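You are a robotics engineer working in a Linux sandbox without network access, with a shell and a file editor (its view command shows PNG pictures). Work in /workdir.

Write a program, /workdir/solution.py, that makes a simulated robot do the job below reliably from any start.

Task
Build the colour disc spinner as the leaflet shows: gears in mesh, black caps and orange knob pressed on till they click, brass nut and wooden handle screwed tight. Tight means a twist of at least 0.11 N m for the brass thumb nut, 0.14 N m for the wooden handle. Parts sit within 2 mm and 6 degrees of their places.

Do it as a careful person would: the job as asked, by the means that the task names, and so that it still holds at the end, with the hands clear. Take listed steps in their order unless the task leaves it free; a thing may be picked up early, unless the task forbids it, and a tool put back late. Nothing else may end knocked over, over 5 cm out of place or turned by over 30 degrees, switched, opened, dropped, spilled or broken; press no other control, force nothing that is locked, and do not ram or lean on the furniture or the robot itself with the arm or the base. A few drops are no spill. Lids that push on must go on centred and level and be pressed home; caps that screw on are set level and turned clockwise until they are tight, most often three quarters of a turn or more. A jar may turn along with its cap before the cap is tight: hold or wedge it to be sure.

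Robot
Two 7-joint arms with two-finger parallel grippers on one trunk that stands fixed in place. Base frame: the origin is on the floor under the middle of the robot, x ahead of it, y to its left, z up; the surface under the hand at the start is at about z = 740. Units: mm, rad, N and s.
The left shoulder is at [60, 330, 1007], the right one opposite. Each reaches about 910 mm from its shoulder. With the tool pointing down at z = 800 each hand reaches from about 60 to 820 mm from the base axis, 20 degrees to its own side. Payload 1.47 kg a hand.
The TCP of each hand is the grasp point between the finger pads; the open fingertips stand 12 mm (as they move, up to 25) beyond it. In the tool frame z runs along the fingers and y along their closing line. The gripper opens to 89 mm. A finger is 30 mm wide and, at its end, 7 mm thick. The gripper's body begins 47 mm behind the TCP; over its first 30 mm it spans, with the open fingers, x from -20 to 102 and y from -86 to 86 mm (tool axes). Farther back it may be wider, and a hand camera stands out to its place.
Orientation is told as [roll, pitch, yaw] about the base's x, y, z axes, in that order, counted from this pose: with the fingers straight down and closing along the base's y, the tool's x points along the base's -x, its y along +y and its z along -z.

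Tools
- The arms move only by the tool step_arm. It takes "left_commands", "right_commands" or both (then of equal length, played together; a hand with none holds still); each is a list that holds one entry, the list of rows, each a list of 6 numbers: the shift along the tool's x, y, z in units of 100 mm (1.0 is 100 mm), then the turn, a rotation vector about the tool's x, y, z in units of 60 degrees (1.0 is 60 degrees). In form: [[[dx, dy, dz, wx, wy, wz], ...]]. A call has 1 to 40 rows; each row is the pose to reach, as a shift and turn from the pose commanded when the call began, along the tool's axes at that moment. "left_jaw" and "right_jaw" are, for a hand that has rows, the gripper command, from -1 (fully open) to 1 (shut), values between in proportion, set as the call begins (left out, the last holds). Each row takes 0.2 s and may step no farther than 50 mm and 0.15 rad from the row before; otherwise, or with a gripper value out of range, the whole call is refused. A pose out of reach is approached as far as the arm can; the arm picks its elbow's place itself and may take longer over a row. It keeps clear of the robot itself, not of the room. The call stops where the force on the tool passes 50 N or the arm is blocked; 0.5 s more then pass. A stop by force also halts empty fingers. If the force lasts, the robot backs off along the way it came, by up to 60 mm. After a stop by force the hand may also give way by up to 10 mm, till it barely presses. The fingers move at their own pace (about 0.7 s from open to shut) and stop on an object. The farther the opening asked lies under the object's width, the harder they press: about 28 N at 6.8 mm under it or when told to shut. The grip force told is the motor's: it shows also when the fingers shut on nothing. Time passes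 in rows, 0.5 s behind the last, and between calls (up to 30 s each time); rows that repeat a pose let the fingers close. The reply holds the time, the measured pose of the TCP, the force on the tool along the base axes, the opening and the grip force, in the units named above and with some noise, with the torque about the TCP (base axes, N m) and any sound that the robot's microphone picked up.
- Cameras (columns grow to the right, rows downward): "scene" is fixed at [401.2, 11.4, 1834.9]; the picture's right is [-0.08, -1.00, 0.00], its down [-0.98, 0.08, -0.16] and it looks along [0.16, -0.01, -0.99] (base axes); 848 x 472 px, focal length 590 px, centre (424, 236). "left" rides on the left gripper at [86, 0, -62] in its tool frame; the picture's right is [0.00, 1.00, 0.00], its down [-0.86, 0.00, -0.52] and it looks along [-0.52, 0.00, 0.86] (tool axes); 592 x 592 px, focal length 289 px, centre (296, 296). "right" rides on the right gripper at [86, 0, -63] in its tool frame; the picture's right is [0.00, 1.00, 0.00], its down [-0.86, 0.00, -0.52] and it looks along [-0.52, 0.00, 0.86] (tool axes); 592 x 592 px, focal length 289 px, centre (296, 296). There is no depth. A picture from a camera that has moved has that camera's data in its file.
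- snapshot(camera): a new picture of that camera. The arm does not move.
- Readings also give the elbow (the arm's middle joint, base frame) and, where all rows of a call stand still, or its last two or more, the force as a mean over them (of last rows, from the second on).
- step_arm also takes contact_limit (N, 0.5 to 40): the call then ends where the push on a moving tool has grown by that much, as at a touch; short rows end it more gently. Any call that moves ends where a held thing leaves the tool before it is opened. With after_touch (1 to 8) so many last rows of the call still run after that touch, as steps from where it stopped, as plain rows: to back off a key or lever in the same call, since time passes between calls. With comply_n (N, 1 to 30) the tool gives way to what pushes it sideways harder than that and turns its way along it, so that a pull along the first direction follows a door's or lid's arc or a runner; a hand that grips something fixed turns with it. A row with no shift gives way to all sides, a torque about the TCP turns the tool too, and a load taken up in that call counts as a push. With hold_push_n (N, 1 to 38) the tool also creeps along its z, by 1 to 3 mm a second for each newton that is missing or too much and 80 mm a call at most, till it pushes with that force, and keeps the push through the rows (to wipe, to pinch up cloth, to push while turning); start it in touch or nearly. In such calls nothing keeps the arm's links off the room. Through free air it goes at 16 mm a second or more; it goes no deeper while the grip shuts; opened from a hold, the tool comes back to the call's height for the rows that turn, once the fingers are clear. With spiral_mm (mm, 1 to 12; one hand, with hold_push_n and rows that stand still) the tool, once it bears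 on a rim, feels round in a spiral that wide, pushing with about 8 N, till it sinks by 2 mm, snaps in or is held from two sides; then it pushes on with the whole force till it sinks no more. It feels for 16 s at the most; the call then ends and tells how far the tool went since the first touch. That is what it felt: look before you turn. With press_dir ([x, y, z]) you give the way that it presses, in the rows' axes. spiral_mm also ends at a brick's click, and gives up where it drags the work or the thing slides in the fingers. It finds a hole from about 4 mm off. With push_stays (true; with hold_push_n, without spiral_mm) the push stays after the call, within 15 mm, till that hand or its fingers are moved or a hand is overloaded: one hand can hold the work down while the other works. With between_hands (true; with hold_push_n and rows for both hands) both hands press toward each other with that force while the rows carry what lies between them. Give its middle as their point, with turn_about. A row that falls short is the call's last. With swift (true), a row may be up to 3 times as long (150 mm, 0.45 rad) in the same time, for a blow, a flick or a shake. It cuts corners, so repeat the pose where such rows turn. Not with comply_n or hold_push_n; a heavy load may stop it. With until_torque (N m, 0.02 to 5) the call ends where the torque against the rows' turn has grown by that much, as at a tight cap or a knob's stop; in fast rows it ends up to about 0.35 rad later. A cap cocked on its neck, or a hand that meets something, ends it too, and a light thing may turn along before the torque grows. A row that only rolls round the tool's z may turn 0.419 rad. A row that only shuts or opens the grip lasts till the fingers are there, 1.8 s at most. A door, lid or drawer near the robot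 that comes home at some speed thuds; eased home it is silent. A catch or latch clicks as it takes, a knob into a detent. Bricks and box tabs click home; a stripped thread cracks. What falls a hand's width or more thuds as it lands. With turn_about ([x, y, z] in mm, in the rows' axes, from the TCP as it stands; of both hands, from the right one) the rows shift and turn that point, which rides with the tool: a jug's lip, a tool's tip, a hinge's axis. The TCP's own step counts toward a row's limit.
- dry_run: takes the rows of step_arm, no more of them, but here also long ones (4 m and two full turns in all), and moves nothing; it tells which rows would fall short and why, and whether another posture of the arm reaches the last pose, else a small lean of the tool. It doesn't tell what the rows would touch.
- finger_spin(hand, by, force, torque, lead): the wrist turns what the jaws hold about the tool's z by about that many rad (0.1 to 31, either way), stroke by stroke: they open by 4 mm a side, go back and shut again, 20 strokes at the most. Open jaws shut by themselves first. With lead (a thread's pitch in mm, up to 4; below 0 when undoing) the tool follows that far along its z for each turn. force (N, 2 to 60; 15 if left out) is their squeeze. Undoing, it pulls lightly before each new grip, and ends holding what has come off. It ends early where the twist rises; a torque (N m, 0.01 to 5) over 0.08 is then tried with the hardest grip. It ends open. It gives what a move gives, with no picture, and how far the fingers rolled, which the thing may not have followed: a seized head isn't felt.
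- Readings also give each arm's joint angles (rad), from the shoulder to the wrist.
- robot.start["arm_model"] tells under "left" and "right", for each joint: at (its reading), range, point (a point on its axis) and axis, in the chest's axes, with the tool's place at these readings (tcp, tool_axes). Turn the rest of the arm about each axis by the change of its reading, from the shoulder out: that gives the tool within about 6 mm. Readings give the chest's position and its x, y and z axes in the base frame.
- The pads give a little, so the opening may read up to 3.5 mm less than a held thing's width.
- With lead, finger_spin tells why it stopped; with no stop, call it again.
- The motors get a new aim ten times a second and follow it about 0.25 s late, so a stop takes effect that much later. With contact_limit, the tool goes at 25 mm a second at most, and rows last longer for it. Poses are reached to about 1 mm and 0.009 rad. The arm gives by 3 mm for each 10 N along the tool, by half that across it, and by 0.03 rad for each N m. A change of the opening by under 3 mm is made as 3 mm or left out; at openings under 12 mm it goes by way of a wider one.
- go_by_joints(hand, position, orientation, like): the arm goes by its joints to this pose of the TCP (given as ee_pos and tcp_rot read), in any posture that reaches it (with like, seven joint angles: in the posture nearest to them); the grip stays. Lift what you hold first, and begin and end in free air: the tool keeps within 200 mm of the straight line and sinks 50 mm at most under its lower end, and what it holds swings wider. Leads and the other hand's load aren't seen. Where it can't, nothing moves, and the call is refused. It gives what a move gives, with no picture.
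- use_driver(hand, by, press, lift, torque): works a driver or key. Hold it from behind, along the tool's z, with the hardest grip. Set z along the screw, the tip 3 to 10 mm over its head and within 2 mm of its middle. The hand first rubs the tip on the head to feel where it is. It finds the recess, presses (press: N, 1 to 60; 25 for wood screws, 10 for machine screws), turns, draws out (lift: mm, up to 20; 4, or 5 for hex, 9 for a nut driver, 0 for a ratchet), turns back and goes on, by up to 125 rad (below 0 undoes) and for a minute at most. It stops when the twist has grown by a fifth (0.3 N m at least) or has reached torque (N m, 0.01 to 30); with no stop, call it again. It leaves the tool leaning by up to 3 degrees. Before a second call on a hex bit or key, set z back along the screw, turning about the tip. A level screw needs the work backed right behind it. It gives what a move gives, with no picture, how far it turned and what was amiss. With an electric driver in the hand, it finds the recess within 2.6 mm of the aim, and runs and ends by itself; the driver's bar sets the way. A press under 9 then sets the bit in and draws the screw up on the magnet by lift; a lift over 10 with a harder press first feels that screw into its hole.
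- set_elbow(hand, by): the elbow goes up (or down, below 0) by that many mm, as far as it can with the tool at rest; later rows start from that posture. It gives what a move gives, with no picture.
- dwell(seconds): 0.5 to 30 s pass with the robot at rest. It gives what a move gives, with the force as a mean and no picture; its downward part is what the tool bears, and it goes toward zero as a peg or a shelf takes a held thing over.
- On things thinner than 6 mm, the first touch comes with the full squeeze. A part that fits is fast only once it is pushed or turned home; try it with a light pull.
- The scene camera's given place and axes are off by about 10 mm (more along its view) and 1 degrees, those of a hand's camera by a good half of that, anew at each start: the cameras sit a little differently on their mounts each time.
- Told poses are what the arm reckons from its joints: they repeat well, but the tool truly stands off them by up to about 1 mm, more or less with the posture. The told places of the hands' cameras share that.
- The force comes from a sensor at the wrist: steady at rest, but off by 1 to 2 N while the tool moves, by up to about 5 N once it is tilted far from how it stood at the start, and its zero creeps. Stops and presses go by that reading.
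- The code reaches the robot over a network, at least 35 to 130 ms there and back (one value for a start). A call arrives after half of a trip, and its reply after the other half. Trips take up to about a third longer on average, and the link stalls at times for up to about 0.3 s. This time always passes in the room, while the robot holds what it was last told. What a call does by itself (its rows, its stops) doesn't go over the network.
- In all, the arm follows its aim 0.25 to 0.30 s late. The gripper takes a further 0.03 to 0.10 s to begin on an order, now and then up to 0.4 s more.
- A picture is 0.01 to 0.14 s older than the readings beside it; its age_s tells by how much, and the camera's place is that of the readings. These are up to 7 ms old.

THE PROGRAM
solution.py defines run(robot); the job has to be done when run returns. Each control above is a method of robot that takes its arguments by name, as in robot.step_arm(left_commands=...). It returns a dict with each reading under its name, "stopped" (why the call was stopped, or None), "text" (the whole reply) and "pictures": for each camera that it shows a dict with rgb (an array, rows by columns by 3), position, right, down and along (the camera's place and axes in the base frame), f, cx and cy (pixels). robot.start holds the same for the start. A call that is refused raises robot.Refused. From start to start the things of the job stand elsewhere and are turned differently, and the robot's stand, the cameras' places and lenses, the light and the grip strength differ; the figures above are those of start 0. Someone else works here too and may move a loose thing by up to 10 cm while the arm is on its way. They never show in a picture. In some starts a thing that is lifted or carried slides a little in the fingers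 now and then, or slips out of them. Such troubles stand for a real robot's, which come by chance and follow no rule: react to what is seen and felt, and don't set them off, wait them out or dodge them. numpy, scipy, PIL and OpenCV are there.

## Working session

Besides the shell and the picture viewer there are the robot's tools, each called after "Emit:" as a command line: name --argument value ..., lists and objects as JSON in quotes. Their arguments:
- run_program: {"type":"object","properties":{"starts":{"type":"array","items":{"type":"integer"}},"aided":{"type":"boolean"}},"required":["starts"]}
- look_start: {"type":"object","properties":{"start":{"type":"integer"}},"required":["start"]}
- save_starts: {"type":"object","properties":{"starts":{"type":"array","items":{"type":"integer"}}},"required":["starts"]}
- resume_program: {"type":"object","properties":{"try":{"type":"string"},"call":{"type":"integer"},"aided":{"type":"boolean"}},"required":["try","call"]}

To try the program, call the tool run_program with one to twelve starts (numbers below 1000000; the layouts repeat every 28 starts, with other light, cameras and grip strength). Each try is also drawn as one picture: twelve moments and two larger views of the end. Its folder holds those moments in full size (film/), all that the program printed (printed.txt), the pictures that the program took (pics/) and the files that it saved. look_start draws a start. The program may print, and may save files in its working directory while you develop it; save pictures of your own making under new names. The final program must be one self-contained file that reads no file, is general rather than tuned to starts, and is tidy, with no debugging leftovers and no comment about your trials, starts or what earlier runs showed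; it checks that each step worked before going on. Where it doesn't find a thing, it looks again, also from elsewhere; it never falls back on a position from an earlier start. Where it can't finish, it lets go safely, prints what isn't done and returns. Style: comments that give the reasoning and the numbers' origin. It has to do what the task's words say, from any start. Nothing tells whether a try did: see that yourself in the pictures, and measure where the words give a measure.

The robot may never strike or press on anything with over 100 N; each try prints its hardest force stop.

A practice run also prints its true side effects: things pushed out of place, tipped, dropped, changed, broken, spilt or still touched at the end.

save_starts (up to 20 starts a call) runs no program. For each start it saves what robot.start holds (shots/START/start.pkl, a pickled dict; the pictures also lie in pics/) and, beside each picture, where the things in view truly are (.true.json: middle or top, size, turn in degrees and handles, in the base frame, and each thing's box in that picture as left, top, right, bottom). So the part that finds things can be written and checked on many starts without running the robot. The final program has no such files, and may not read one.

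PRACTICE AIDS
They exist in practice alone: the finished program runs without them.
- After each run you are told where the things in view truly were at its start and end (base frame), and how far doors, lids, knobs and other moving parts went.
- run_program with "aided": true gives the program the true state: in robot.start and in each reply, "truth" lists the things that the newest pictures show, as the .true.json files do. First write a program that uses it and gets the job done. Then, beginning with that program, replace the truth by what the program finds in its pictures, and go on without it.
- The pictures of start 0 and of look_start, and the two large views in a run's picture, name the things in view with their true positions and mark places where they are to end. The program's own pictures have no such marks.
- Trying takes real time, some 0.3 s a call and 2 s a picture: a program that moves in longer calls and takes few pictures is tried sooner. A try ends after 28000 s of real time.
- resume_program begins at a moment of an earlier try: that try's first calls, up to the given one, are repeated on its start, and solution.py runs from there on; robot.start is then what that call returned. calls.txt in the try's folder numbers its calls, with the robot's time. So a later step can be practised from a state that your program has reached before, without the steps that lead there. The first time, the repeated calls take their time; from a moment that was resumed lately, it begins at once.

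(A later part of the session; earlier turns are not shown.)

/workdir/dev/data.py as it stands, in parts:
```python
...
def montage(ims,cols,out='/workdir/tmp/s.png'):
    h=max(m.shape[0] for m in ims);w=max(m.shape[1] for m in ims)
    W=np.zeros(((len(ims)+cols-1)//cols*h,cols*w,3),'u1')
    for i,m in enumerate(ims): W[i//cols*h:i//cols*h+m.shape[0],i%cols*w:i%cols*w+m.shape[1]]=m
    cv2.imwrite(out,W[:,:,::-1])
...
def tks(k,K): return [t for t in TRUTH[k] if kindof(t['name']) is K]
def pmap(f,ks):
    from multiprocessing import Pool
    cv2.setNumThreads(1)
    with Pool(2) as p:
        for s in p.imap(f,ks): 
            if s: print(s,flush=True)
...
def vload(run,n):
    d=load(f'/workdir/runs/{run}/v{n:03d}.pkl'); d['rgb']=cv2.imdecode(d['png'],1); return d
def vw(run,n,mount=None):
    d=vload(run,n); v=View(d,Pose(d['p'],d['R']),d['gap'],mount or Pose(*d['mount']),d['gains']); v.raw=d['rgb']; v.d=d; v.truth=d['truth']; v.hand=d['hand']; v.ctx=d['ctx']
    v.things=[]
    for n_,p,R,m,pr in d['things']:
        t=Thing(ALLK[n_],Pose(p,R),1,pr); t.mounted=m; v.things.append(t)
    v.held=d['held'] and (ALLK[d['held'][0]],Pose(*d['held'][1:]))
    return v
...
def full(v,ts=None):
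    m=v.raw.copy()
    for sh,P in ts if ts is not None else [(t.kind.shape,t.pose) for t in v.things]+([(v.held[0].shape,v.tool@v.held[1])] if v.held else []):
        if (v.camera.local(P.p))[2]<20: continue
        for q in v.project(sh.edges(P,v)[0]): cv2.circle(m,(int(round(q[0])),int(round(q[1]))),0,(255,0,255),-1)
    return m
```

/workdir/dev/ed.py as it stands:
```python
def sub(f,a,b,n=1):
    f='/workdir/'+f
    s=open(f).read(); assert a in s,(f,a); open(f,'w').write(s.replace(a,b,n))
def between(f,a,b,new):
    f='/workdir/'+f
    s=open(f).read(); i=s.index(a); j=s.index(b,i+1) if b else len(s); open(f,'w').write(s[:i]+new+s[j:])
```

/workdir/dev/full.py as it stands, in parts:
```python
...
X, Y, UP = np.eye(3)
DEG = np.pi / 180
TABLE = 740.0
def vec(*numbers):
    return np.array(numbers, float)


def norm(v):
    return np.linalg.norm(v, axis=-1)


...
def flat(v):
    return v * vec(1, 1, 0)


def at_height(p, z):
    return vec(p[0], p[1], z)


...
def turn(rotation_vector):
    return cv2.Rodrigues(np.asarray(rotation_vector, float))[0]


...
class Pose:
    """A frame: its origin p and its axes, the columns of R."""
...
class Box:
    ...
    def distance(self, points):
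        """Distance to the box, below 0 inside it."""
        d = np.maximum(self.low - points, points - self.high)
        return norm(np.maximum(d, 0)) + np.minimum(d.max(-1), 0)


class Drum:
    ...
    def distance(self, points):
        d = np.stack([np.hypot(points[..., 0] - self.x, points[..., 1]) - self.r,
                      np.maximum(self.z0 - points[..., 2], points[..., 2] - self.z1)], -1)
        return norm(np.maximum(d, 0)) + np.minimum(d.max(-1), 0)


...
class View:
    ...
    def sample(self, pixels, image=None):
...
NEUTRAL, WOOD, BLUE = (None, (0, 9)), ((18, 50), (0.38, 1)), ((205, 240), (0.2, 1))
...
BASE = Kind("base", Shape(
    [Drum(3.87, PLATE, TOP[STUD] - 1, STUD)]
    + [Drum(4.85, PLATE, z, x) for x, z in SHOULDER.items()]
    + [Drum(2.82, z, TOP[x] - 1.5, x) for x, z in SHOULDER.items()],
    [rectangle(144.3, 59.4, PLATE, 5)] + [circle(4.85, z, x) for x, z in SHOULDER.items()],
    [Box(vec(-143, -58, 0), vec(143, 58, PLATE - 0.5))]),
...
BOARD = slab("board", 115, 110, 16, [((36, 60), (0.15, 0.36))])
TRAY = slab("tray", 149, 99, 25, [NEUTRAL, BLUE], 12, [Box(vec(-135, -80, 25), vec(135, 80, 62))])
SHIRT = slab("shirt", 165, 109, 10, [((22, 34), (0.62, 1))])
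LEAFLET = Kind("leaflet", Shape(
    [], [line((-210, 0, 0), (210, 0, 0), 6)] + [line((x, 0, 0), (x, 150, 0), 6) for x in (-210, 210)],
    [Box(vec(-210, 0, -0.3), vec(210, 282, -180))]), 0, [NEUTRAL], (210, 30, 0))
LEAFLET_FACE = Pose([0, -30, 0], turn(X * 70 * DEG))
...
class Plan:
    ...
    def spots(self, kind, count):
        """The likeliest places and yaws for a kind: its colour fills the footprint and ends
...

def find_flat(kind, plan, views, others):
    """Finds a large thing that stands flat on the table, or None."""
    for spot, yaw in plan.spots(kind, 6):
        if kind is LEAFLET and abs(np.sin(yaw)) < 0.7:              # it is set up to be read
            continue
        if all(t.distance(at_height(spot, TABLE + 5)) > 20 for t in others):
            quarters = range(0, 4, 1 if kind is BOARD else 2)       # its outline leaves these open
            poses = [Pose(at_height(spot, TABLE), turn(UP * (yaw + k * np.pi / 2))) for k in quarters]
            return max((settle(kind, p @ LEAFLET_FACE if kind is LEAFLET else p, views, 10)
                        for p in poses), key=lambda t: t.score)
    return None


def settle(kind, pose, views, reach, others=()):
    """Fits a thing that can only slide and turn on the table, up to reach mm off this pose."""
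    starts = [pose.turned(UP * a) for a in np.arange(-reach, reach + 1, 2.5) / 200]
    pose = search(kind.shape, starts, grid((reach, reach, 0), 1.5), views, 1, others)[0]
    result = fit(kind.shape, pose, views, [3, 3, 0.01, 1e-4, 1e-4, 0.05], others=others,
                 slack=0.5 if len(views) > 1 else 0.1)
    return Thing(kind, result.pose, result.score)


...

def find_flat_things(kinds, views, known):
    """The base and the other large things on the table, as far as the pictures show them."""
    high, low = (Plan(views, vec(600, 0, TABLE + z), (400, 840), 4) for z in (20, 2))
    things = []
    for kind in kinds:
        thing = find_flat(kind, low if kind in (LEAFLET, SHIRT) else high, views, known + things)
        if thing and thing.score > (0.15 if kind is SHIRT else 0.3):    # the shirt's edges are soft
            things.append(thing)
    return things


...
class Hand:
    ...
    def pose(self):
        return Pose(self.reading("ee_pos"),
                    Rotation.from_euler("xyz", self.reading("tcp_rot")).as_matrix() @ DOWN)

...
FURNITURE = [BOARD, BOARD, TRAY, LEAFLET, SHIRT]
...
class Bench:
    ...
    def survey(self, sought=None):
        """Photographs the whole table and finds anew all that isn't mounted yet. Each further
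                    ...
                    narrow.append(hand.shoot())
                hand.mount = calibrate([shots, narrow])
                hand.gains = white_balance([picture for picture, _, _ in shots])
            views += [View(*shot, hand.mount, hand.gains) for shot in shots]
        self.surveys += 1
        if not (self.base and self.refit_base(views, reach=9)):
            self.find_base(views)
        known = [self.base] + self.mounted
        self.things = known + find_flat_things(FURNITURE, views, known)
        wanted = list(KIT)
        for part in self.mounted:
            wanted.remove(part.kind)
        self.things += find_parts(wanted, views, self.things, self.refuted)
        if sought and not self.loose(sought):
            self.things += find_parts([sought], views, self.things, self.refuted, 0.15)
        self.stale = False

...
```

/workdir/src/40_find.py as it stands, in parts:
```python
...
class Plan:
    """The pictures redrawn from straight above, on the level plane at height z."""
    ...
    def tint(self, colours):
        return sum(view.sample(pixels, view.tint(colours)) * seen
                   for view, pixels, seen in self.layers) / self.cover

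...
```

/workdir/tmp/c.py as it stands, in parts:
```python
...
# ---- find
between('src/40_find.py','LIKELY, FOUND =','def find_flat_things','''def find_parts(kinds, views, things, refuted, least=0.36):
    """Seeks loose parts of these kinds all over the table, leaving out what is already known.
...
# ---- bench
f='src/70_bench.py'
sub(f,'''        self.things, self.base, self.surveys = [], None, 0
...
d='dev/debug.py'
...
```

```bash
cd /workdir && cat > tmp/a.py <<'EOF'
from data import *
r='019_start0'
V=[vw(r,n) for n in (115,117,116,123)]
montage([full(v) for v in V],2)
for t in V[1].things:
    if t.kind in(TRAY,BOARD): print(t.kind.name,t.pose.p,t.pose.yaw/DEG)
for q in V[1].truth: print(q)
EOF
dev/py tmp/a.py | cut -c1-300; grep -n "tray" runs/019_start0/log.txt | cut -c1-200
```

```text
board [694.67 271.27 740.  ] 87.06842083243939
board [ 679.36 -337.88  740.  ] 89.9567057966215
tray [680.69 496.42 740.  ] 179.8968060933192
{'name': 'spinner base', 'centre': [370.0, -1.0, 793.0], 'size': [290.0, 120.0, 106.0], 'yaw': 89.0, 'tilt': 0, 'foot_top_z': [740.0, 846.0]}
{'name': 'short white spacer', 'centre': [370.0, 28.0, 767.0], 'size': [20.0, 19.0, 10.0], 'yaw': -163.0, 'tilt': 0, 'foot_top_z': [762.0, 772.0]}
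{'name': 'short white spacer', 'centre': [371.0, 82.0, 767.0], 'size': [20.0, 19.0, 10.0], 'yaw': -33.0, 'tilt': 0, 'foot_top_z': [762.0, 772.0]}
{'name': 'yellow double gear', 'centre': [371.0, 28.0, 787.0], 'size': [77.0, 77.0, 30.0], 'yaw': -55.0, 'tilt': 0, 'foot_top_z': [772.0, 802.0]}
{'name': 'green pinion', 'centre': [371.0, 82.0, 803.0], 'size': [40.0, 40.0, 62.0], 'yaw': -128.0, 'tilt': 0, 'foot_top_z': [772.0, 834.0]}
{'name': 'red crank gear', 'centre': [369.0, -36.0, 793.0], 'size': [95.0, 95.0, 22.0], 'yaw': -9.0, 'tilt': 0, 'foot_top_z': [782.0, 804.0]}
{'name': 'rainbow disc', 'centre': [720.0, -298.0, 763.0], 'size': [110.0, 110.0, 14.0], 'yaw': -90.0, 'tilt': 0, 'foot_top_z': [756.0, 770.0]}
{'name': 'black axle cap', 'centre': [370.0, -36.0, 810.0], 'size': [18.0, 18.0, 14.0], 'yaw': 38.0, 'tilt': 0, 'foot_top_z': [803.0, 817.0]}
{'name': 'black axle cap', 'centre': [371.0, 28.0, 810.0], 'size': [18.0, 18.0, 14.0], 'yaw': -108.0, 'tilt': 0, 'foot_top_z': [803.0, 817.0]}
{'name': 'orange crank knob', 'centre': [734.0, -466.0, 748.0], 'size': [16.0, 16.0, 30.0], 'yaw': 103.0, 'tilt': 90, 'foot_top_z': [737.0, 759.0]}
{'name': 'brass thumb nut', 'centre': [646.0, -437.0, 763.0], 'size': [26.0, 25.0, 15.0], 'yaw': 16.0, 'tilt': 0, 'foot_top_z': [756.0, 771.0]}
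{'name': 'wooden handle', 'centre': [369.0, -123.0, 800.0], 'size': [26.0, 25.0, 75.0], 'yaw': -29.0, 'tilt': 0, 'foot_top_z': [762.0, 837.0]}
{'name': 'blue cloth', 'centre': [658.0, -558.0, 764.0], 'corners': [[507.0, -553.0, 771.0], [541.0, -621.0, 761.0], [760.0, -599.0, 748.0], [721.0, -495.0, 753.0]], 'top_z': 801.0, 'own_corners': [[784.0, -555.0, 745.0], [676.0, -595.0, 745.0], [540.0, -587.0, 763.0], [670.0, -565.0, 786.0]], 'lies
{'name': 'grey tray', 'centre': [685.0, -585.0, 752.0], 'size': [300.0, 200.0, 25.0], 'yaw': -180.0, 'tilt': 0, 'foot_top_z': [740.0, 765.0]}
{'name': 'disc parts board', 'centre': [680.0, -338.0, 748.0], 'size': [230.0, 220.0, 16.0], 'yaw': -90.0, 'tilt': 0, 'foot_top_z': [740.0, 756.0]}
{'name': 'orange t-shirt', 'centre': [695.0, 505.0, 746.0], 'corners': [[528.0, 629.0, 742.0], [532.0, 412.0, 743.0], [857.0, 410.0, 749.0], [861.0, 629.0, 742.0]], 'top_z': 759.0, 'own_corners': [[861.0, 629.0, 742.0], [528.0, 629.0, 742.0], [626.0, 526.0, 745.0], [763.0, 522.0, 745.0]], 'lies_open
52:        tray [ 684.04 -586.02  752.5 ] tilt 0 az -147 yaw 0.1 s=0.77
148:        tray [ 684.02 -586.39  752.5 ] tilt 0 az -141 yaw -0.0 s=0.72
345:        tray [680.69 496.42 752.5 ] tilt 0 az -173 yaw 179.9 s=0.42
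```

View /workdir/tmp/s.png

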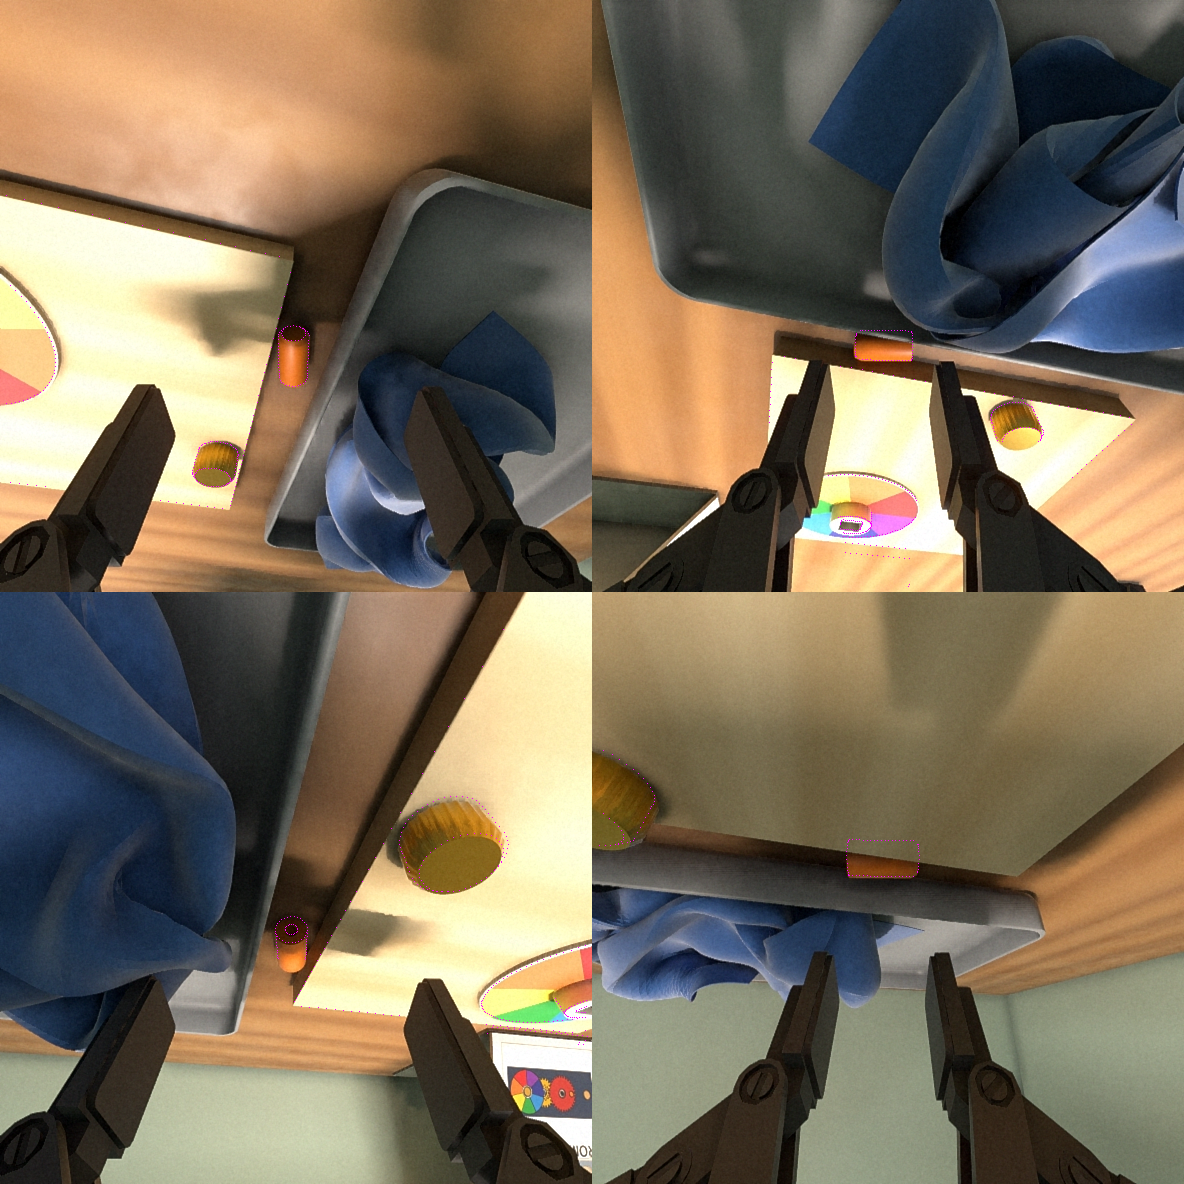

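```bash
cd /workdir && cat dev/ed.py; cat dev/full.py; cat dev/py; cat > tmp/e.py <<'EOF'
from ed import *
between('src/40_find.py','def find_flat(kind, plan, views, others):','def settle(', '''def find_flat(kind, plan, views, others, before):
    """The best match for a large thing that stands flat on the table. It is also sought where
    the things before stood, as new pictures may show less of it."""
    guesses = [[t.pose] for t in before if t.kind is kind]
    for spot, yaw in plan.spots(kind, 6):
        quarters = range(0, 4, 1 if kind is BOARD else 2)           # its outline leaves these open
        poses = [Pose(at_height(spot, TABLE), turn(UP * (yaw + k * np.pi / 2))) for k in quarters]
        if kind is not LEAFLET:
            guesses.append(poses)
        elif abs(np.sin(yaw)) > 0.7:                                # it is set up to be read
            guesses.append([pose @ LEAFLET_FACE for pose in poses])
    free = [poses for poses in guesses if all(t.distance(poses[0].p + 5 * UP) > 20 for t in others)]
    return max((settle(kind, pose, views, 10) for poses in free[:3] for pose in poses),
               key=lambda t: t.score, default=None)


''')
sub('src/40_find.py','def find_flat_things(kinds, views, known):','def find_flat_things(kinds, views, known, before=()):')
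sub('src/40_find.py','''        thing = find_flat(kind, low if kind in (LEAFLET, SHIRT) else high, views, known + things)
''','''        plan = low if kind in (LEAFLET, SHIRT) else high
        thing = find_flat(kind, plan, views, known + things, before)
''')
sub('src/70_bench.py','find_flat_things(FURNITURE, views, known)','find_flat_things(FURNITURE, views, known, self.things)')
EOF
dev/py tmp/e.py
cat > tmp/a.py <<'EOF'
from data import *
def one(k):
    V=survey(k);t0=time.time();b=find_flat_things([BASE],V,[]);W=b+find_flat_things(FURNITURE,V,b)
    s=f'{k:2d}'
    for t in W:
        qs=tks(k,t.kind)
        e=min([norm(flat(t.middle-q['centre'])) for q in qs]+[999])
        s+=f' |{t.kind.name} {t.score:.2f} e{e:.0f}'+(f' {t.pose.p[:2].round()}' if t.kind is LEAFLET else '')
    return s+f' t={time.time()-t0:.0f}'
pmap(one,range(28))
EOF
timeout 550 dev/py tmp/a.py
```

```text
def sub(f,a,b,n=1):
    f='/workdir/'+f
    s=open(f).read(); assert a in s,(f,a); open(f,'w').write(s.replace(a,b,n))
def between(f,a,b,new):
    f='/workdir/'+f
    s=open(f).read(); i=s.index(a); j=s.index(b,i+1) if b else len(s); open(f,'w').write(s[:i]+new+s[j:])
from contextlib import contextmanager, suppress
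from functools import cache, cached_property, partial

import cv2
import numpy as np
from scipy import ndimage
from scipy.spatial.transform import Rotation

# ---------------------------------------------------------------------------------------------
# Geometry. Lengths are in mm; angles are in rad unless a name or a comment says degrees.
# ---------------------------------------------------------------------------------------------

X, Y, UP = np.eye(3)
DEG = np.pi / 180
TABLE = 740.0


def vec(*numbers):
    return np.array(numbers, float)


def norm(v):
    return np.linalg.norm(v, axis=-1)


def unit(v):
    return v / np.maximum(norm(v), 1e-12)[..., None]


def flat(v):
    return v * vec(1, 1, 0)


def at_height(p, z):
    return vec(p[0], p[1], z)


def heading(angle):
    """The level unit vector(s) at this angle about the vertical."""
    return np.stack([np.cos(angle), np.sin(angle), np.zeros_like(angle)], -1)


def bearing(v):
    return np.arctan2(v[1], v[0])


def wrap(angle, period=2 * np.pi):
    return (angle + period / 2) % period - period / 2


def grid(spans, step):
    """All points of a grid that reaches spans = (x, y, z) to either side of zero."""
    ticks = [np.arange(-round(s / step), round(s / step) + 1) * step for s in spans]
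    return np.stack(np.meshgrid(*ticks), -1).reshape(-1, 3)


def turn(rotation_vector):
    return cv2.Rodrigues(np.asarray(rotation_vector, float))[0]


def turn_vector(R):
    return Rotation.from_matrix(R).as_rotvec()


def angle_between(a, b):
    return np.arccos(np.clip(unit(a) @ unit(b), -1, 1))


def swing(a, b):
    """The rotation vector of the shortest turn that takes direction a to direction b."""
    axis = np.cross(a, b)
    if norm(axis) < 1e-9:
        axis = np.cross(a, X if abs(a[0]) < 0.9 else Y)
    return unit(axis) * angle_between(a, b)


class Pose:
    """A frame: its origin p and its axes, the columns of R."""

    def __init__(self, p, R=np.eye(3)):
        self.p, self.R = np.array(p, float), np.array(R, float)

    def __matmul__(self, other):
        if isinstance(other, Pose):
            return Pose(self @ other.p, self.R @ other.R)
        return np.asarray(other, float) @ self.R.T + self.p

    def inverse(self):
        return Pose(-self.p @ self.R, self.R.T)

    def local(self, points):
        return (points - self.p) @ self.R

    def shifted(self, shift):
        return Pose(self.p + shift, self.R)

    def turned(self, rotation_vector, about=None):
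        Q, about = turn(rotation_vector), self.p if about is None else about
        return Pose(about + Q @ (self.p - about), Q @ self.R)

    @property
    def axis(self):
        return self.R[:, 2]

    @property
    def yaw(self):
        return bearing(self.R[:, 0])

    @property
    def tilt(self):
        return angle_between(self.axis, UP)


# ---------------------------------------------------------------------------------------------
# The gripper's shape and the hand cameras
# ---------------------------------------------------------------------------------------------

WIDE = 88.8                      # the full opening
DOWN = np.diag([-1.0, 1.0, -1.0])  # tool axes at roll = pitch = yaw = 0
LOOK = 31.05 * DEG               # the camera's line of sight leans this far toward the fingers
MOUNT = Pose([86, 0, -62.5], np.array([[0, -np.cos(LOOK), -np.sin(LOOK)], [1, 0, 0],
                                       [0, -np.sin(LOOK), np.cos(LOOK)]]))


def pad_end(gap):
    """How far the pads reach beyond the TCP. Each finger swings on 55 mm links, which gives the
    stated 12 mm (open) to 25 mm (nearly shut); the metal stands 0.8 mm beyond the pad."""
    return -30.67 + np.sqrt(55 ** 2 - (gap / 2 - 8.8) ** 2)


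class Box:
    def __init__(self, low, high):
        self.low, self.high = np.minimum(low, high), np.maximum(low, high)

    def hides(self, eye, points):
        ray = points - eye + 1e-9
        a, b = (self.low - eye) / ray, (self.high - eye) / ray
        return np.maximum(np.minimum(a, b).max(-1), 0) < np.minimum(np.maximum(a, b).min(-1), 1)

    def distance(self, points):
        """Distance to the box, below 0 inside it."""
        d = np.maximum(self.low - points, points - self.high)
        return norm(np.maximum(d, 0)) + np.minimum(d.max(-1), 0)


class Drum:
    """An upright cylinder of radius r from z0 to z1, with its axis at (x, 0)."""

    def __init__(self, r, z0, z1, x=0.0):
        self.r, self.z0, self.z1, self.x = r, z0, z1, x

    def hides(self, eye, points, skin=0.15):
        ray, e = points - eye + 1e-9, eye[:2] - (self.x, 0)
        a, b = (ray[:, :2] ** 2).sum(1), ray[:, :2] @ e
        root = np.sqrt(np.maximum(b * b - a * (e @ e - (self.r - skin) ** 2), 0))
        s, t = (self.z0 + skin - eye[2]) / ray[:, 2], (self.z1 - skin - eye[2]) / ray[:, 2]
        enter = np.maximum(np.maximum((-b - root) / a, np.minimum(s, t)), 0)
        return enter < np.minimum(np.minimum((-b + root) / a, np.maximum(s, t)), 1)

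    def distance(self, points):
        d = np.stack([np.hypot(points[..., 0] - self.x, points[..., 1]) - self.r,
                      np.maximum(self.z0 - points[..., 2], points[..., 2] - self.z1)], -1)
        return norm(np.maximum(d, 0)) + np.minimum(d.max(-1), 0)


def gripper_boxes(gap):
    """The gripper in its own frame, as measured in the other hand's pictures. One stack of
    boxes: the finger, the rib on its back, its joint and its links for each side, then the body."""
    end, y = pad_end(gap) + 0.8, gap / 2
    side = np.array([[(-16, y, end), (16, y + 7.5, end - 36)],
                     [(-9, y + 7, end - 7), (9, y + 14, end - 36)],
                     [(-18, y, end - 36), (18, y + 26, end - 56)],
                     [(-18, min(y, 10), end - 50), (18, min(y + 50, 86), -47)]])
    corners = np.r_[side, side * (1, -1, 1), [[(-38, -50, -47), (38, 50, -160)]]]
    return Box(corners[:, 0], corners[:, 1])


class View:
    """One picture of a hand's camera, with the tool's pose and opening when it was taken."""

    def __init__(self, picture, tool, gap, mount, gains=1.0):
        self.rgb = cv2.GaussianBlur(np.asarray(picture["rgb"], np.float32), (0, 0), 0.7)
        burnt = np.clip((self.rgb.min(2, keepdims=True) - 225) / 25, 0, 1)  # white has no cast
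        self.rgb *= gains + (1 - gains) * burnt
        self.f, self.centre = picture["f"], vec(picture["cx"], picture["cy"]) - 0.5
        self.tool, self.gap, self.camera = tool, gap, tool @ mount
        self.gripper, self.tints = gripper_boxes(gap), {}

    def project(self, points):
        c = self.camera.local(points)
        return c[..., :2] / np.maximum(c[..., 2:], 1.0) * self.f + self.centre

    def rays(self, pixels):
        d = (np.asarray(pixels, float) - self.centre) / self.f
        return np.concatenate([d, np.ones_like(d[..., :1])], -1) @ self.camera.R.T

    def ground(self, pixels, z):
        """Where the pixels' rays meet the level plane at height z."""
        ray = self.rays(pixels)
        return self.camera.p + ray * ((z - self.camera.p[2]) / np.minimum(ray[..., 2:], -1e-3))

    def sample(self, pixels, image=None):
        image = self.rgb if image is None else image
        spots = np.asarray(pixels, np.float32).reshape(-1, 2)
        count = len(spots)
        spots = np.resize(spots, (count // 512 + 1, 512, 2))    # remap wants them as a picture
        out = cv2.remap(image, spots, None, cv2.INTER_LINEAR, borderMode=cv2.BORDER_REPLICATE)
        return out.reshape((-1,) + image.shape[2:])[:count].reshape(pixels.shape[:-1]
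                                                                    + image.shape[2:])

    def sees(self, points, margin=0.8):
        """Which points are in the picture and not behind the gripper."""
        ok = (np.abs(self.project(points) - self.centre) < self.centre - 4).all(-1)
        eye, local = self.tool.local(self.camera.p), self.tool.local(points)
        boxes = Box(self.gripper.low - margin, self.gripper.high + margin)
        return ok & ~boxes.hides(eye, local[:, None]).any(1)

    def across(self, points, tangents):
        """The pixels of edge points, the edges' normals in the picture, and how many pixels the
        points go along these normals per mm of shift in the room."""
        pixels = self.project(points)
        along = self.project(points + 0.01 * tangents) - pixels
        normals = unit(along[:, ::-1] * (1, -1))
        c = self.camera.local(points)
        slope = np.c_[normals, -(normals * c[:, :2]).sum(1) / c[:, 2]] * self.f / c[:, 2:]
        return pixels, normals, slope @ self.camera.R.T

    def find_edges(self, pixels, normals, reach, brighter=False):
        """Looks along the normals for the colour step nearest to each pixel, up to reach pixels
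        off. Gives its offset and its steepness (grey levels a pixel; 0 where there is none).
        With brighter, only steps from dark to bright count."""
        s = np.arange(-np.ceil(reach) - 1.5, np.ceil(reach) + 1.6, 0.5)
        line = self.sample(pixels[:, None] + normals[:, None] * s[:, None])
        step, s = line[:, 2:] - line[:, :-2], s[1:-1]
        slope = np.maximum(step.mean(-1), 0) if brighter else norm(step) / np.sqrt(3)
        middle = slope[:, 2:-2]
        peak = (middle >= slope[:, 1:-3]) & (middle >= slope[:, 3:-1])
        worth = peak * np.sqrt(middle) * np.exp(-0.5 * (s[2:-2] / reach) ** 2)
        rows, k = np.arange(len(pixels)), worth.argmax(1) + 2
        top = slope[rows, k]
        around = np.maximum(slope[rows[:, None], k[:, None] + np.arange(-2, 3)]
                            - 0.6 * top[:, None], 1e-6)
        offset = s[k] + around @ np.arange(-1, 1.1, 0.5) / around.sum(1)
        return offset, top * (worth.max(1) > 0)

    @cached_property
    def open_pixels(self):
        """1 for the pixels that show the room, 0 for those that show the gripper."""
        size = len(self.rgb)
        pixels = np.stack(np.meshgrid(*[np.arange(1.5, size, 4)] * 2), -1).reshape(-1, 2)
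        seen = self.sees(self.camera.p + 300 * self.rays(pixels), 1.5).reshape(size // 4, -1)
        return cv2.resize(seen.astype(np.float32), (size, size))

    @cached_property
    def edge_maps(self):
        return edge_maps(self.rgb).astype(np.float16)

    def indices(self, points, shifts):
        """The numbers of the pixels that show these points, one row for each shift of them."""
        c, s = np.float32(self.camera.local(points)).T, np.float32(shifts @ self.camera.R).T
        scale, size = np.float32(self.f) / np.maximum(c[2] + s[2, :, None], 1), len(self.rgb)
        u, v = (np.clip((c[i] + s[i, :, None]) * scale + np.float32(self.centre[i] + 0.5),
                        0, size - 1).astype(np.int32) for i in (0, 1))
        return v * size + u

    def edge_support(self, points, tangents, shifts):
        """For each shift of these edge points, the sum of the edge maps under them."""
        normals = self.across(points, tangents)[1]
        channel = np.rint(np.arctan2(normals[:, 1], normals[:, 0]) * 8 / np.pi).astype(int) % 8
        return self.edge_maps.take(self.indices(points, shifts) * 8 + channel).sum(1, dtype=np.float32)

    def tint(self, colours):
        if repr(colours) not in self.tints:
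            self.tints[repr(colours)] = likeness(self.rgb, colours)
        return self.tints[repr(colours)]


def clearness(slope):
    """0 for the steepness of a picture's grain (under 1.5 grey levels a pixel), 1 for an edge."""
    return np.clip((slope - 1.5) / 5, 0, 1)


def edge_maps(image):
    """For each pixel and each of 8 directions: whether an edge with that normal runs within
    about 1.5 pixels. Clutter, which has edges of all directions, counts for little."""
    gx, gy = (cv2.Sobel(image, cv2.CV_32F, *d, scale=1 / 8).reshape(*image.shape[:2], -1)
              for d in ((1, 0), (0, 1)))
    a, b = (gx * gx - gy * gy).mean(2), 2 * (gx * gy).mean(2)
    power, square = np.hypot(a, b) + 1e-6, np.ones((3, 3), np.uint8)
    ridge = clearness(np.sqrt(power)) * (power > 0.6 * cv2.dilate(power, square))
    maps = [ridge * np.maximum((a * float(np.cos(t)) + b * float(np.sin(t))) / power, 0) ** 2
            for t in np.arange(8) * np.pi / 4]
    maps = np.stack([cv2.GaussianBlur(cv2.dilate(m, square), (0, 0), 0.8) for m in maps], -1)
    return maps - 0.7 * maps.mean(-1, keepdims=True)


def likeness(rgb, colours):
    """1 for pixels within one of these colour ranges, falling to 0 beyond them. A range is one of
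    hue (degrees) and saturation or, with None for the hue, one of greys, by their brightness
    relative to the picture's median."""
    hue, saturation, value = cv2.split(cv2.cvtColor(np.float32(rgb), cv2.COLOR_RGB2HSV))

    def within(x, bounds, fade):
        return np.clip(1 - np.maximum(bounds[0] - x, x - bounds[1]) / fade, 0, 1)

    return np.float32(np.max([
        within(wrap(hue - np.mean(hues), 360) + np.mean(hues), hues, 6) * within(saturation, span, 0.2)
        if hues else within(saturation, (0, 0.1), 0.35) * within(value / np.median(value), span, 0.3)
        for hues, span in colours], 0))


def white_balance(pictures):
    """Gains that undo a camera's colour cast: they give the table top, which fills most of these
    pictures, the ratio of red, green and blue that it has on average over many cameras."""
    rgb = np.float32(np.vstack([p["rgb"][::4, ::4] for p in pictures]))
    wood = rgb[(likeness(rgb, [((20, 32), (0.35, 0.55))]) > 0.5) & (rgb.max(2) < 250)]
    return np.float32(vec(1.35, 1, 0.72) / np.median(wood / wood[:, 1:2], 0))


def finger_edges(gap):
    """Straight edges of the dark fingers that stand against the room in the hand's own picture,
    in the tool frame: points, tangents and the directions away from the finger."""
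    end, y = pad_end(gap), gap / 2
    lines = [((-14.92, y, end - 30), (-14.92, y, end - 7), (-1, -1, 0), 24),    # pad, far side
             ((-8, y, end - 0.05), (8, y, end - 0.05), (0, -1, 1), 16),         # pad, end
             ((14, y + 3, end + 0.51), (14, y + 5.3, end + 0.51), (1, 0, 1), 6),   # metal, end
             ((16, y + 6.61, end - 13), (16, y + 6.61, end - 6), (1, 1, 0), 10)]   # metal, outside
    if gap < 50:                 # the camera then looks at the finger's outer face instead
        lines.pop()
    rows = [np.r_[np.add(a, np.subtract(b, a) * t), unit(np.subtract(b, a)), out]
            for a, b, out, count in lines for t in np.linspace(0, 1, count)]
    both = np.r_[rows, rows * np.tile([1, -1, 1], 3)]
    return both[:, :3], both[:, 3:6], both[:, 6:]


def calibrate(series):
    """Finds where a hand's camera really sits from its pictures of its own fingers. The told
    mount can be off by over 10 mm. Errors that remain vanish at the fingertips, where it counts.
< truncated lines 345-1796 >
...t(kind, (kind.period, 1))[0]
        spins = np.arange(-pitch / 2, pitch / 2 + 1e-6, 1.2 / kind.footprint[0])
        starts = [part.pose.turned(UP * a) for a in spins]
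        found = search(kind.shape, starts, np.outer(heights, UP), [view], 2, others, kind.colours)
        spread = [0.3, 0.3, 2 if len(heights) > 1 else 0.1, 0.005, 0.005, 0.1]
        result = max((fit(kind.shape, pose, [view], spread, slack=0.1, others=others)
                      for pose in found), key=lambda f: f.score)
        result.pose = untwin(kind, result.pose, [view], others)
        return result

    def aim_at(self, hand, x, yaw):
        """Sees the part, the pin and the part's mate in one picture, so that the errors of the
        arm and the camera mostly cancel."""
        kind, expected = hand.part.kind, self.pin(x)
        self.fly(hand, self.lookout(hand, x, yaw))
        self.check_grip(hand)
        view = hand.look()
        self.refit_grip(hand, view)
        held = [(kind.shape, view.tool @ hand.hold.grip)]
        if not self.refit_base([view], held, 4.5):
            hand.hold.give_up()
            self.stale = True
            raise Trouble("the base isn't where it was")
        if kind in MATES:
            mate = self.part(MATES[kind])
            others = in_front(self.besides(mate), mate.middle) + held
            result = self.refit_mounted(mate, view, others, [0])
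            if result.score < 0.25 or kind is KNOB and not find_crank(result.pose, [view], others):
                raise Trouble(f"the {mate.kind.name} isn't seen well enough")
            mate.pose = result.pose
        if norm(self.pin(x) - expected) > 10:
            raise Trouble("its pin has moved")

    def slide_on(self, hand, x, yaw, z, near_enough):
        """Lowers the part along its pin till its underside is at z. Bores leave 0.2 mm of play and
        the arm lands 0.5 mm off, so where the part catches on an edge, the hand rubs it round in
        widening circles under a push of 4 N, which is too light to drag the base."""
        for radius in (0.6, 1.1, 1.6, 2.1, None):
            lack = (hand.pose @ hand.hold.grip).p[2] - z
            hand.shift(-(lack + 2) * UP, step=2.5, contact_limit=3)
            height = (hand.pose @ hand.hold.grip).p[2]
            if height - z < near_enough or hand.lost_it:
                return
            if radius is None:
                raise Trouble(f"it catches {height - z:.0f} mm over its place")
            centred = self.over_pin(hand, x, height, yaw)
            twist = radius / 12 * bool(hand.part.kind.period)       # for teeth and the square
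            rub = [centred.turned(UP * twist * np.sin(2 * a), self.pin(x))
                   .shifted(radius * heading(a)) for a in np.arange(13) * np.pi / 6]
            hand.play(rub + [centred], hold_push_n=4)

    def press(self, hand, clicks):
        """Presses a cap or the knob home, and tells whether it clicked. The pads hold it up to
        about 20 N; for more the shut fingers press on its top."""
        for force in (10, 15):
            if self.link.clicks == clicks:
                hand.play([hand.aim] * 7, hold_push_n=force)
        part = self.let_go(hand, 10)
        if self.link.clicks == clicks:
            top = part.pose @ (UP * part.kind.height)
            self.rise(hand, top[2] - TABLE + 12)
            hand.move(Pose(top + UP * (pad_end(0) + 6), hand.aim.R), 0)
            hand.set_gap(0)
            hand.shift(-15 * UP, step=2, contact_limit=3)
            for force in (20, 32):
                if self.link.clicks == clicks:
                    hand.play([hand.aim] * 8, hold_push_n=force)
        return self.link.clicks > clicks

    def screw(self, hand):
        """Turns the handle or the nut clockwise, and tells whether the wrist felt the twist that
        makes it tight. A call turns it by some 18 rad, and the nut needs 37."""
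        lead, torque = THREADS[hand.part.kind]
        self.things.append(hand.part)                 # the strokes end open
        hand.part = None
        for _ in range(5):
            stopped = hand.use("finger_spin", by=28, force=15, torque=torque, lead=lead)
            if "torque asked for" in stopped or "hold nothing" in stopped:
                break
        hand.set_gap(hand.hold.width + 14)
        return "torque asked for" in stopped

    def fasten(self, hand, x, seat, clicks):
        """Screws, presses or just leaves a part that is down on its pin, and goes up from it."""
        part = hand.part
        if hand.lost_it or not part.kind.bore:
            self.let_go(hand, 10)
            fast = not part.kind.bore or self.link.clicks > clicks
        else:
            part.pose = hand.pose @ hand.hold.grip
            fast = self.screw(hand) if part.kind in THREADS else self.press(hand, clicks)
        part.pose = Pose(at_height(self.pin(x), TABLE + seat), turn(UP * part.pose.yaw))
        part.mounted, self.placed = True, (hand, part, fast)
        self.rise(hand, max(self.pin(x)[2] - TABLE + 8, seat + part.kind.height + 15))

    def mount(self, hand, x, seat):
        kind, hold, clicks = hand.part.kind, hand.hold, self.link.clicks
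        hold.tries += 1
        if hold.tries > 2:       # it may be upside down, or sit askew where that doesn't show
            return hold.give_up()
        # The long axle would meet the gripper's body, 47 mm behind the TCP, before a short spacer
        # is down. That is let go a little higher, and slides the rest by itself.
        low = max(TABLE + seat, self.pin(x)[2] + 6 - 47 - hold.grip.p[2])
        yaw = self.choose_yaw(hand, x, low)
        with self.trying(self.over_pin(hand, x, low, yaw)):
            self.aim_at(hand, x, yaw)
            top, height = self.pin(x)[2], (hand.aim @ hold.grip).p[2]
            hand.move(self.over_pin(hand, x, max(height, top + 10), yaw), step=20)
            hand.move(self.over_pin(hand, x, top + 3, yaw), step=8)
            self.check_grip(hand)
            # A thread takes hold soon after the pin's tip; a click is the last millimetre.
            self.slide_on(hand, x, yaw, low,
                          top - low - 3 if kind in THREADS else 3 if kind.bore else 2)
        return self.fasten(hand, x, seat, clicks)

    def confirm(self, x, seat):
        """Tells whether the part that was let go last is on its pin, down on its seat and fast.
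        One that is there but not home is taken off again."""
        hand, part, fast = self.placed
        kind, yaw, sights = part.kind, swing_and_yaw(hand.aim.R)[1], []
        if fast and kind in (CAP, KNOB):              # it clicks nowhere but home
            self.placed = None
            return True
        for aside in (0, 100, -100):
            view = self.look_at(hand, part.middle, kind.footprint[0], yaw + aside * DEG)
            if not self.refit_base([view], reach=9):
                self.stale = True
                raise Trouble("the base isn't where it was")
            part.pose = Pose(at_height(self.pin(x), self.base.pose.p[2] + seat), part.pose.R)
            rises = np.arange(-1, self.pin(x)[2] - part.pose.p[2] + 3)
            result = self.refit_mounted(part, view, in_front(self.besides(part), part.middle), rises)
            high = result.pose.p[2] - part.pose.p[2]
            if result.score > 0.25:
                sights.append((abs(high), result.pose))
                if abs(high) < 1.3:
                    break
        self.placed = None
        if not sights and not (fast and kind.bore):
            self.things.remove(part)
            self.stale = True
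            raise Trouble(f"it isn't to be seen on {PIN_NAMES[x]}")
        high, pose = min(sights, key=lambda sight: sight[0], default=(0, part.pose))
        if fast and high < 2:
            part.pose = Pose(part.pose.p, turn(UP * pose.yaw))
            return True
        part.pose, self.placed = pose, (hand, part, fast)
        print(f"{kind.name}: it sits {high:.1f} mm high" + " and isn't fast" * (not fast))
        self.take_off(hand, part, x, seat)
        return False

    def take_off(self, hand, part, x, seat):
        """Draws a part off its pin for another try. If a light pull doesn't free it, it has taken
        hold after all, and is driven home from there."""
        grasp = choose_grasp(hand, part, self.things, self.failed)
        if not grasp:
            raise Trouble("the fingers can't get at it")
        with self.trying(grasp[0]):
            self.take(hand, part, *grasp)
        self.placed = None
        if hand.shift(6 * UP, step=2, contact_limit=4):
            hand.shift(-10 * UP, step=2, contact_limit=3)
            self.fasten(hand, x, seat, -1)
        else:
            self.rise(hand, TOP[AXLE3] + 10)

    # ---- Going through the steps ----

    def attempt(self, name, action):
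        """Repeats an action till it reports that its step is done. After any trouble the hands go
        straight up, and the next round starts from what is then known."""
        self.failed, self.refuted, troubles = [], [], 0
        for _ in range(50):
            try:
                if action():
                    return
            except Trouble as trouble:
                print(f"{name}: {trouble}")
                troubles += 1
                self.recover()
                if troubles >= 12:
                    break
        raise Trouble(f"{name} could not be done")

    def recover(self):
        for hand in self.hands:
            if hand.part and hand.lost_it:
                hand.part, self.stale = None, True
            self.rise(hand, TOP[AXLE3] + 10)

    @property
    def holder(self):
        return next((hand for hand in self.hands if hand.part), None)

    def ready_base(self):
        """One round of work on the first step: find the base, or bring it near."""
        if self.stale and not self.holder:
            self.survey()
        elif self.holder or self.base.pose.p[0] > 400:
            self.carry_base()
        else:
            return True
        return False

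    def advance(self, kind, x, seat):
        """One round of work on a step: find the part, take it, turn it the right way up, mount it
        or check it."""
        hand = self.holder
        if hand and hand.hold.lean is not None:
            self.stage(hand)
        elif hand:
            self.mount(hand, x, seat)
        elif self.stale or not (self.placed or self.loose(kind)):
            self.survey(None if self.placed else kind)
            if not (self.placed or self.loose(kind)):
                raise Trouble("it is nowhere to be seen")
        elif self.placed:
            return self.confirm(x, seat)
        else:
            self.pick(min(self.loose(kind), key=lambda t: t.middle[0]))
        return False

    def leave(self):
        """Sets down what is still held, and takes the hands away."""
        hand = self.holder
        if hand and hand.part is self.base:
            hand.shift(-(lowest(hand.aim, self.cloud(hand)) + 5) * UP, step=3, contact_limit=4)
            self.let_go(hand)
        elif hand:
            hand.hold.give_up()
            self.stage(hand)
        for hand in self.hands:
            self.rise(hand, TOP[AXLE3] + 20)
        for hand in self.hands:
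            self.park(hand)


def run(robot):
    job = Job(robot)
    to_do = [("base", job.ready_base)]
    to_do += [(f"{step[0].name} on {PIN_NAMES[step[1]]}", partial(job.advance, *step))
              for step in STEPS]
    try:
        for hand in job.hands:
            hand.untwist()
        while to_do:
            job.attempt(*to_do[0])
            to_do.pop(0)
        print("The spinner is built.")
    except Trouble as trouble:
        print(f"Stopped: {trouble}. Not done: {', '.join(name for name, _ in to_do)}.")
    try:
        job.leave()
    except Trouble as trouble:
        print(f"The hands could not be put away: {trouble}")
#!/bin/bash
cd /workdir; bash dev/build.sh; OPENBLAS_NUM_THREADS=1 PYTHONPATH=/workdir/dev:$PYTHONPATH timeout ${T:-500} python "$@"
 0 |base 0.78 e0 |board 0.91 e1 |board 0.88 e1 |tray 0.67 e520 |shirt 0.41 e8 t=8
 1 |base 0.73 e1 |board 0.65 e0 |board 0.63 e0 |tray 0.78 e1 |leaflet 0.65 e94 [786.  49.] |shirt 0.48 e4 t=8
 2 |base 0.73 e1 |board 0.75 e0 |board 0.71 e2 |tray 0.59 e464 |shirt 0.36 e4 t=8
 3 |base 0.73 e1 |board 0.72 e1 |board 0.67 e2 |tray 0.81 e1 |leaflet 0.69 e94 [778.  43.] |shirt 0.62 e999 t=8
 4 |base 0.74 e1 |board 0.76 e1 |board 0.73 e0 |tray 0.71 e1 |leaflet 0.65 e95 [835.   0.] |shirt 0.36 e6 t=8
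 5 |base 0.79 e0 |board 0.83 e0 |board 0.76 e1 |tray 0.63 e645 |shirt 0.36 e3 t=8
 6 |base 0.80 e0 |board 0.87 e1 |board 0.75 e0 |tray 0.74 e1 |leaflet 0.75 e94 [ 822. -116.] |shirt 0.40 e5 t=8
 7 |base 0.73 e1 |board 0.75 e1 |board 0.72 e1 |tray 0.72 e1 |leaflet 0.70 e94 [836.   2.] |shirt 0.39 e6 t=8
 8 |base 0.78 e1 |board 0.80 e0 |board 0.74 e1 |tray 0.70 e0 |leaflet 0.77 e95 [782. -75.] |shirt 0.40 e292 t=8
 9 |base 0.76 e1 |board 0.75 e2 |board 0.66 e1 |tray 0.72 e1 |leaflet 0.75 e95 [835. -51.] |shirt 0.42 e347 t=8
10 |base 0.69 e1 |board 0.71 e1 |board 0.66 e1 |tray 0.78 e2 |leaflet 0.70 e94 [838. 109.] |shirt 0.48 e48 t=8
11 |base 0.64 e0 |board 0.70 e2 |board 0.64 e2 |tray 0.73 e2 |leaflet 0.56 e96 [834.   1.] |shirt 0.35 e5 t=8
12 |base 0.81 e1 |board 0.74 e1 |board 0.69 e1 |tray 0.74 e2 |leaflet 0.71 e94 [780.  10.] |shirt 0.39 e7 t=8
13 |base 0.76 e1 |board 0.83 e1 |board 0.78 e0 |tray 0.69 e574 |shirt 0.48 e3 t=8
14 |base 0.77 e1 |board 0.74 e1 |board 0.65 e1 |tray 0.66 e530 |shirt 0.48 e999 t=8
15 |base 0.75 e1 |board 0.93 e1 |board 0.87 e1 |tray 0.73 e2 |leaflet 0.73 e94 [838.  18.] |shirt 0.37 e5 t=8
16 |base 0.80 e1 |board 0.76 e1 |board 0.68 e0 |tray 0.73 e0 |leaflet 0.73 e96 [834. -99.] |shirt 0.32 e4 t=8
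17 |base 0.76 e1 |board 0.72 e1 |board 0.72 e2 |tray 0.76 e3 |leaflet 0.71 e95 [829.  59.] |shirt 0.50 e3 t=8
18 |base 0.77 e1 |board 0.85 e1 |board 0.79 e0 |tray 0.78 e2 |leaflet 0.63 e94 [831.   9.] |shirt 0.51 e5 t=8
19 |base 0.76 e1 |board 0.86 e1 |board 0.70 e1 |tray 0.76 e2 |leaflet 0.66 e95 [779.  17.] |shirt 0.44 e895 t=8
20 |base 0.73 e1 |board 0.79 e1 |board 0.67 e0 |tray 0.71 e2 |leaflet 0.64 e96 [782. -53.] |shirt 0.39 e272 t=8
21 |base 0.71 e1 |board 0.73 e1 |board 0.70 e0 |tray 0.75 e2 |leaflet 0.63 e95 [785. -50.] |shirt 0.37 e4 t=9
22 |base 0.71 e0 |board 0.70 e1 |board 0.69 e1 |tray 0.57 e647 |shirt 0.37 e2 t=8
23 |base 0.73 e0 |board 0.81 e1 |board 0.68 e1 |tray 0.74 e3 |leaflet 0.46 e93 [885. -40.] |shirt 0.38 e3 t=8
24 |base 0.77 e1 |board 0.83 e2 |board 0.73 e0 |tray 0.69 e527 |shirt 0.52 e999 t=8
25 |base 0.76 e1 |board 0.82 e1 |board 0.67 e1 |tray 0.71 e637 |leaflet 0.49 e151 [ 835. -167.] |shirt 0.34 e999 t=8
26 |base 0.73 e1 |board 0.78 e1 |board 0.65 e1 |tray 0.72 e1 |leaflet 0.66 e95 [ 815. -139.] |shirt 0.34 e4 t=9
27 |base 0.78 e1 |board 0.74 e1 |board 0.67 e1 |tray 0.74 e2 |leaflet 0.68 e95 [779. -26.] |shirt 0.38 e5 t=9
```

```bash
cd /workdir && cat > tmp/e.py <<'EOF'
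from ed import *
between('src/40_find.py','def find_flat(kind, plan, views, others, before):','def settle(', '''def find_flat(kind, plan, views, others, before):
    """Finds a large thing that stands flat on the table, or None. It is first sought among the
    things that were found before, as new pictures may show less of it."""
    def free(spot):
        return all(t.distance(at_height(spot, TABLE + 5)) > 20 for t in others)

    for old in before:
        if old.kind is kind and free(old.pose.p):
            thing = settle(kind, old.pose, views, 10)
            if thing.score > 0.75 * old.score:        # one that has moved keeps half of its edges
                return thing
    for spot, yaw in plan.spots(kind, 6):
        if free(spot) and (kind is not LEAFLET or abs(np.sin(yaw)) > 0.7):  # it faces the robot
            quarters = range(0, 4, 1 if kind is BOARD else 2)       # its outline leaves these open
            poses = [Pose(at_height(spot, TABLE), turn(UP * (yaw + k * np.pi / 2))) for k in quarters]
            return max((settle(kind, p @ LEAFLET_FACE if kind is LEAFLET else p, views, 10)
                        for p in poses), key=lambda t: t.score)
    return None


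''')
EOF
dev/py tmp/e.py
cat > tmp/a.py <<'EOF'
from data import *
r='019_start0'
ctx=[(n,vload(r,n)) for n in range(70)]
idx=[n for n,d in ctx if d['ctx']=='survey']; print(idx)
groups=[];
for n in idx:
    if groups and groups[-1][-1]==n-1: groups[-1].append(n)
    else: groups.append([n])
g=groups[-1];V=[vw(r,n) for n in g]
plan=Plan(V, vec(600, 0, TABLE + 20), (400, 840), 4)
for s,y in plan.spots(TRAY,6): print(s,y/DEG)
t=plan.tint(TRAY.colours);rgb=sum(v.sample(p)*s[...,None] for v,p,s in plan.layers)/plan.cover[...,None]
ims=[np.uint8(np.clip(rgb,0,255)),np.uint8(np.dstack([t*255]*3)),np.uint8(np.dstack([plan.on_table*255]*3)),np.uint8(np.dstack([plan.tint([BLUE])*255]*3))]
montage([np.ascontiguousarray(m.transpose(1,0,2)[::-1,::-1]) for m in ims],2)
EOF
dev/py tmp/a.py
```

```text
[0, 1, 2, 3, 4, 5, 6, 7, 8, 9, 10, 11, 12, 13, 14, 15, 16, 24, 25, 26, 27, 28, 29, 30, 31, 32, 33, 34, 35, 36, 58, 59, 60, 61, 62, 63, 64, 65, 66, 67, 68, 69]
[384.   0. 760.] 90.0
[ 640. -320.  760.] 0.0
[672. 252. 760.] 176.78571428571428
[684. 500. 760.] 0.0
[660. -60. 760.] 90.0
[428. 500. 760.] 90.0
```

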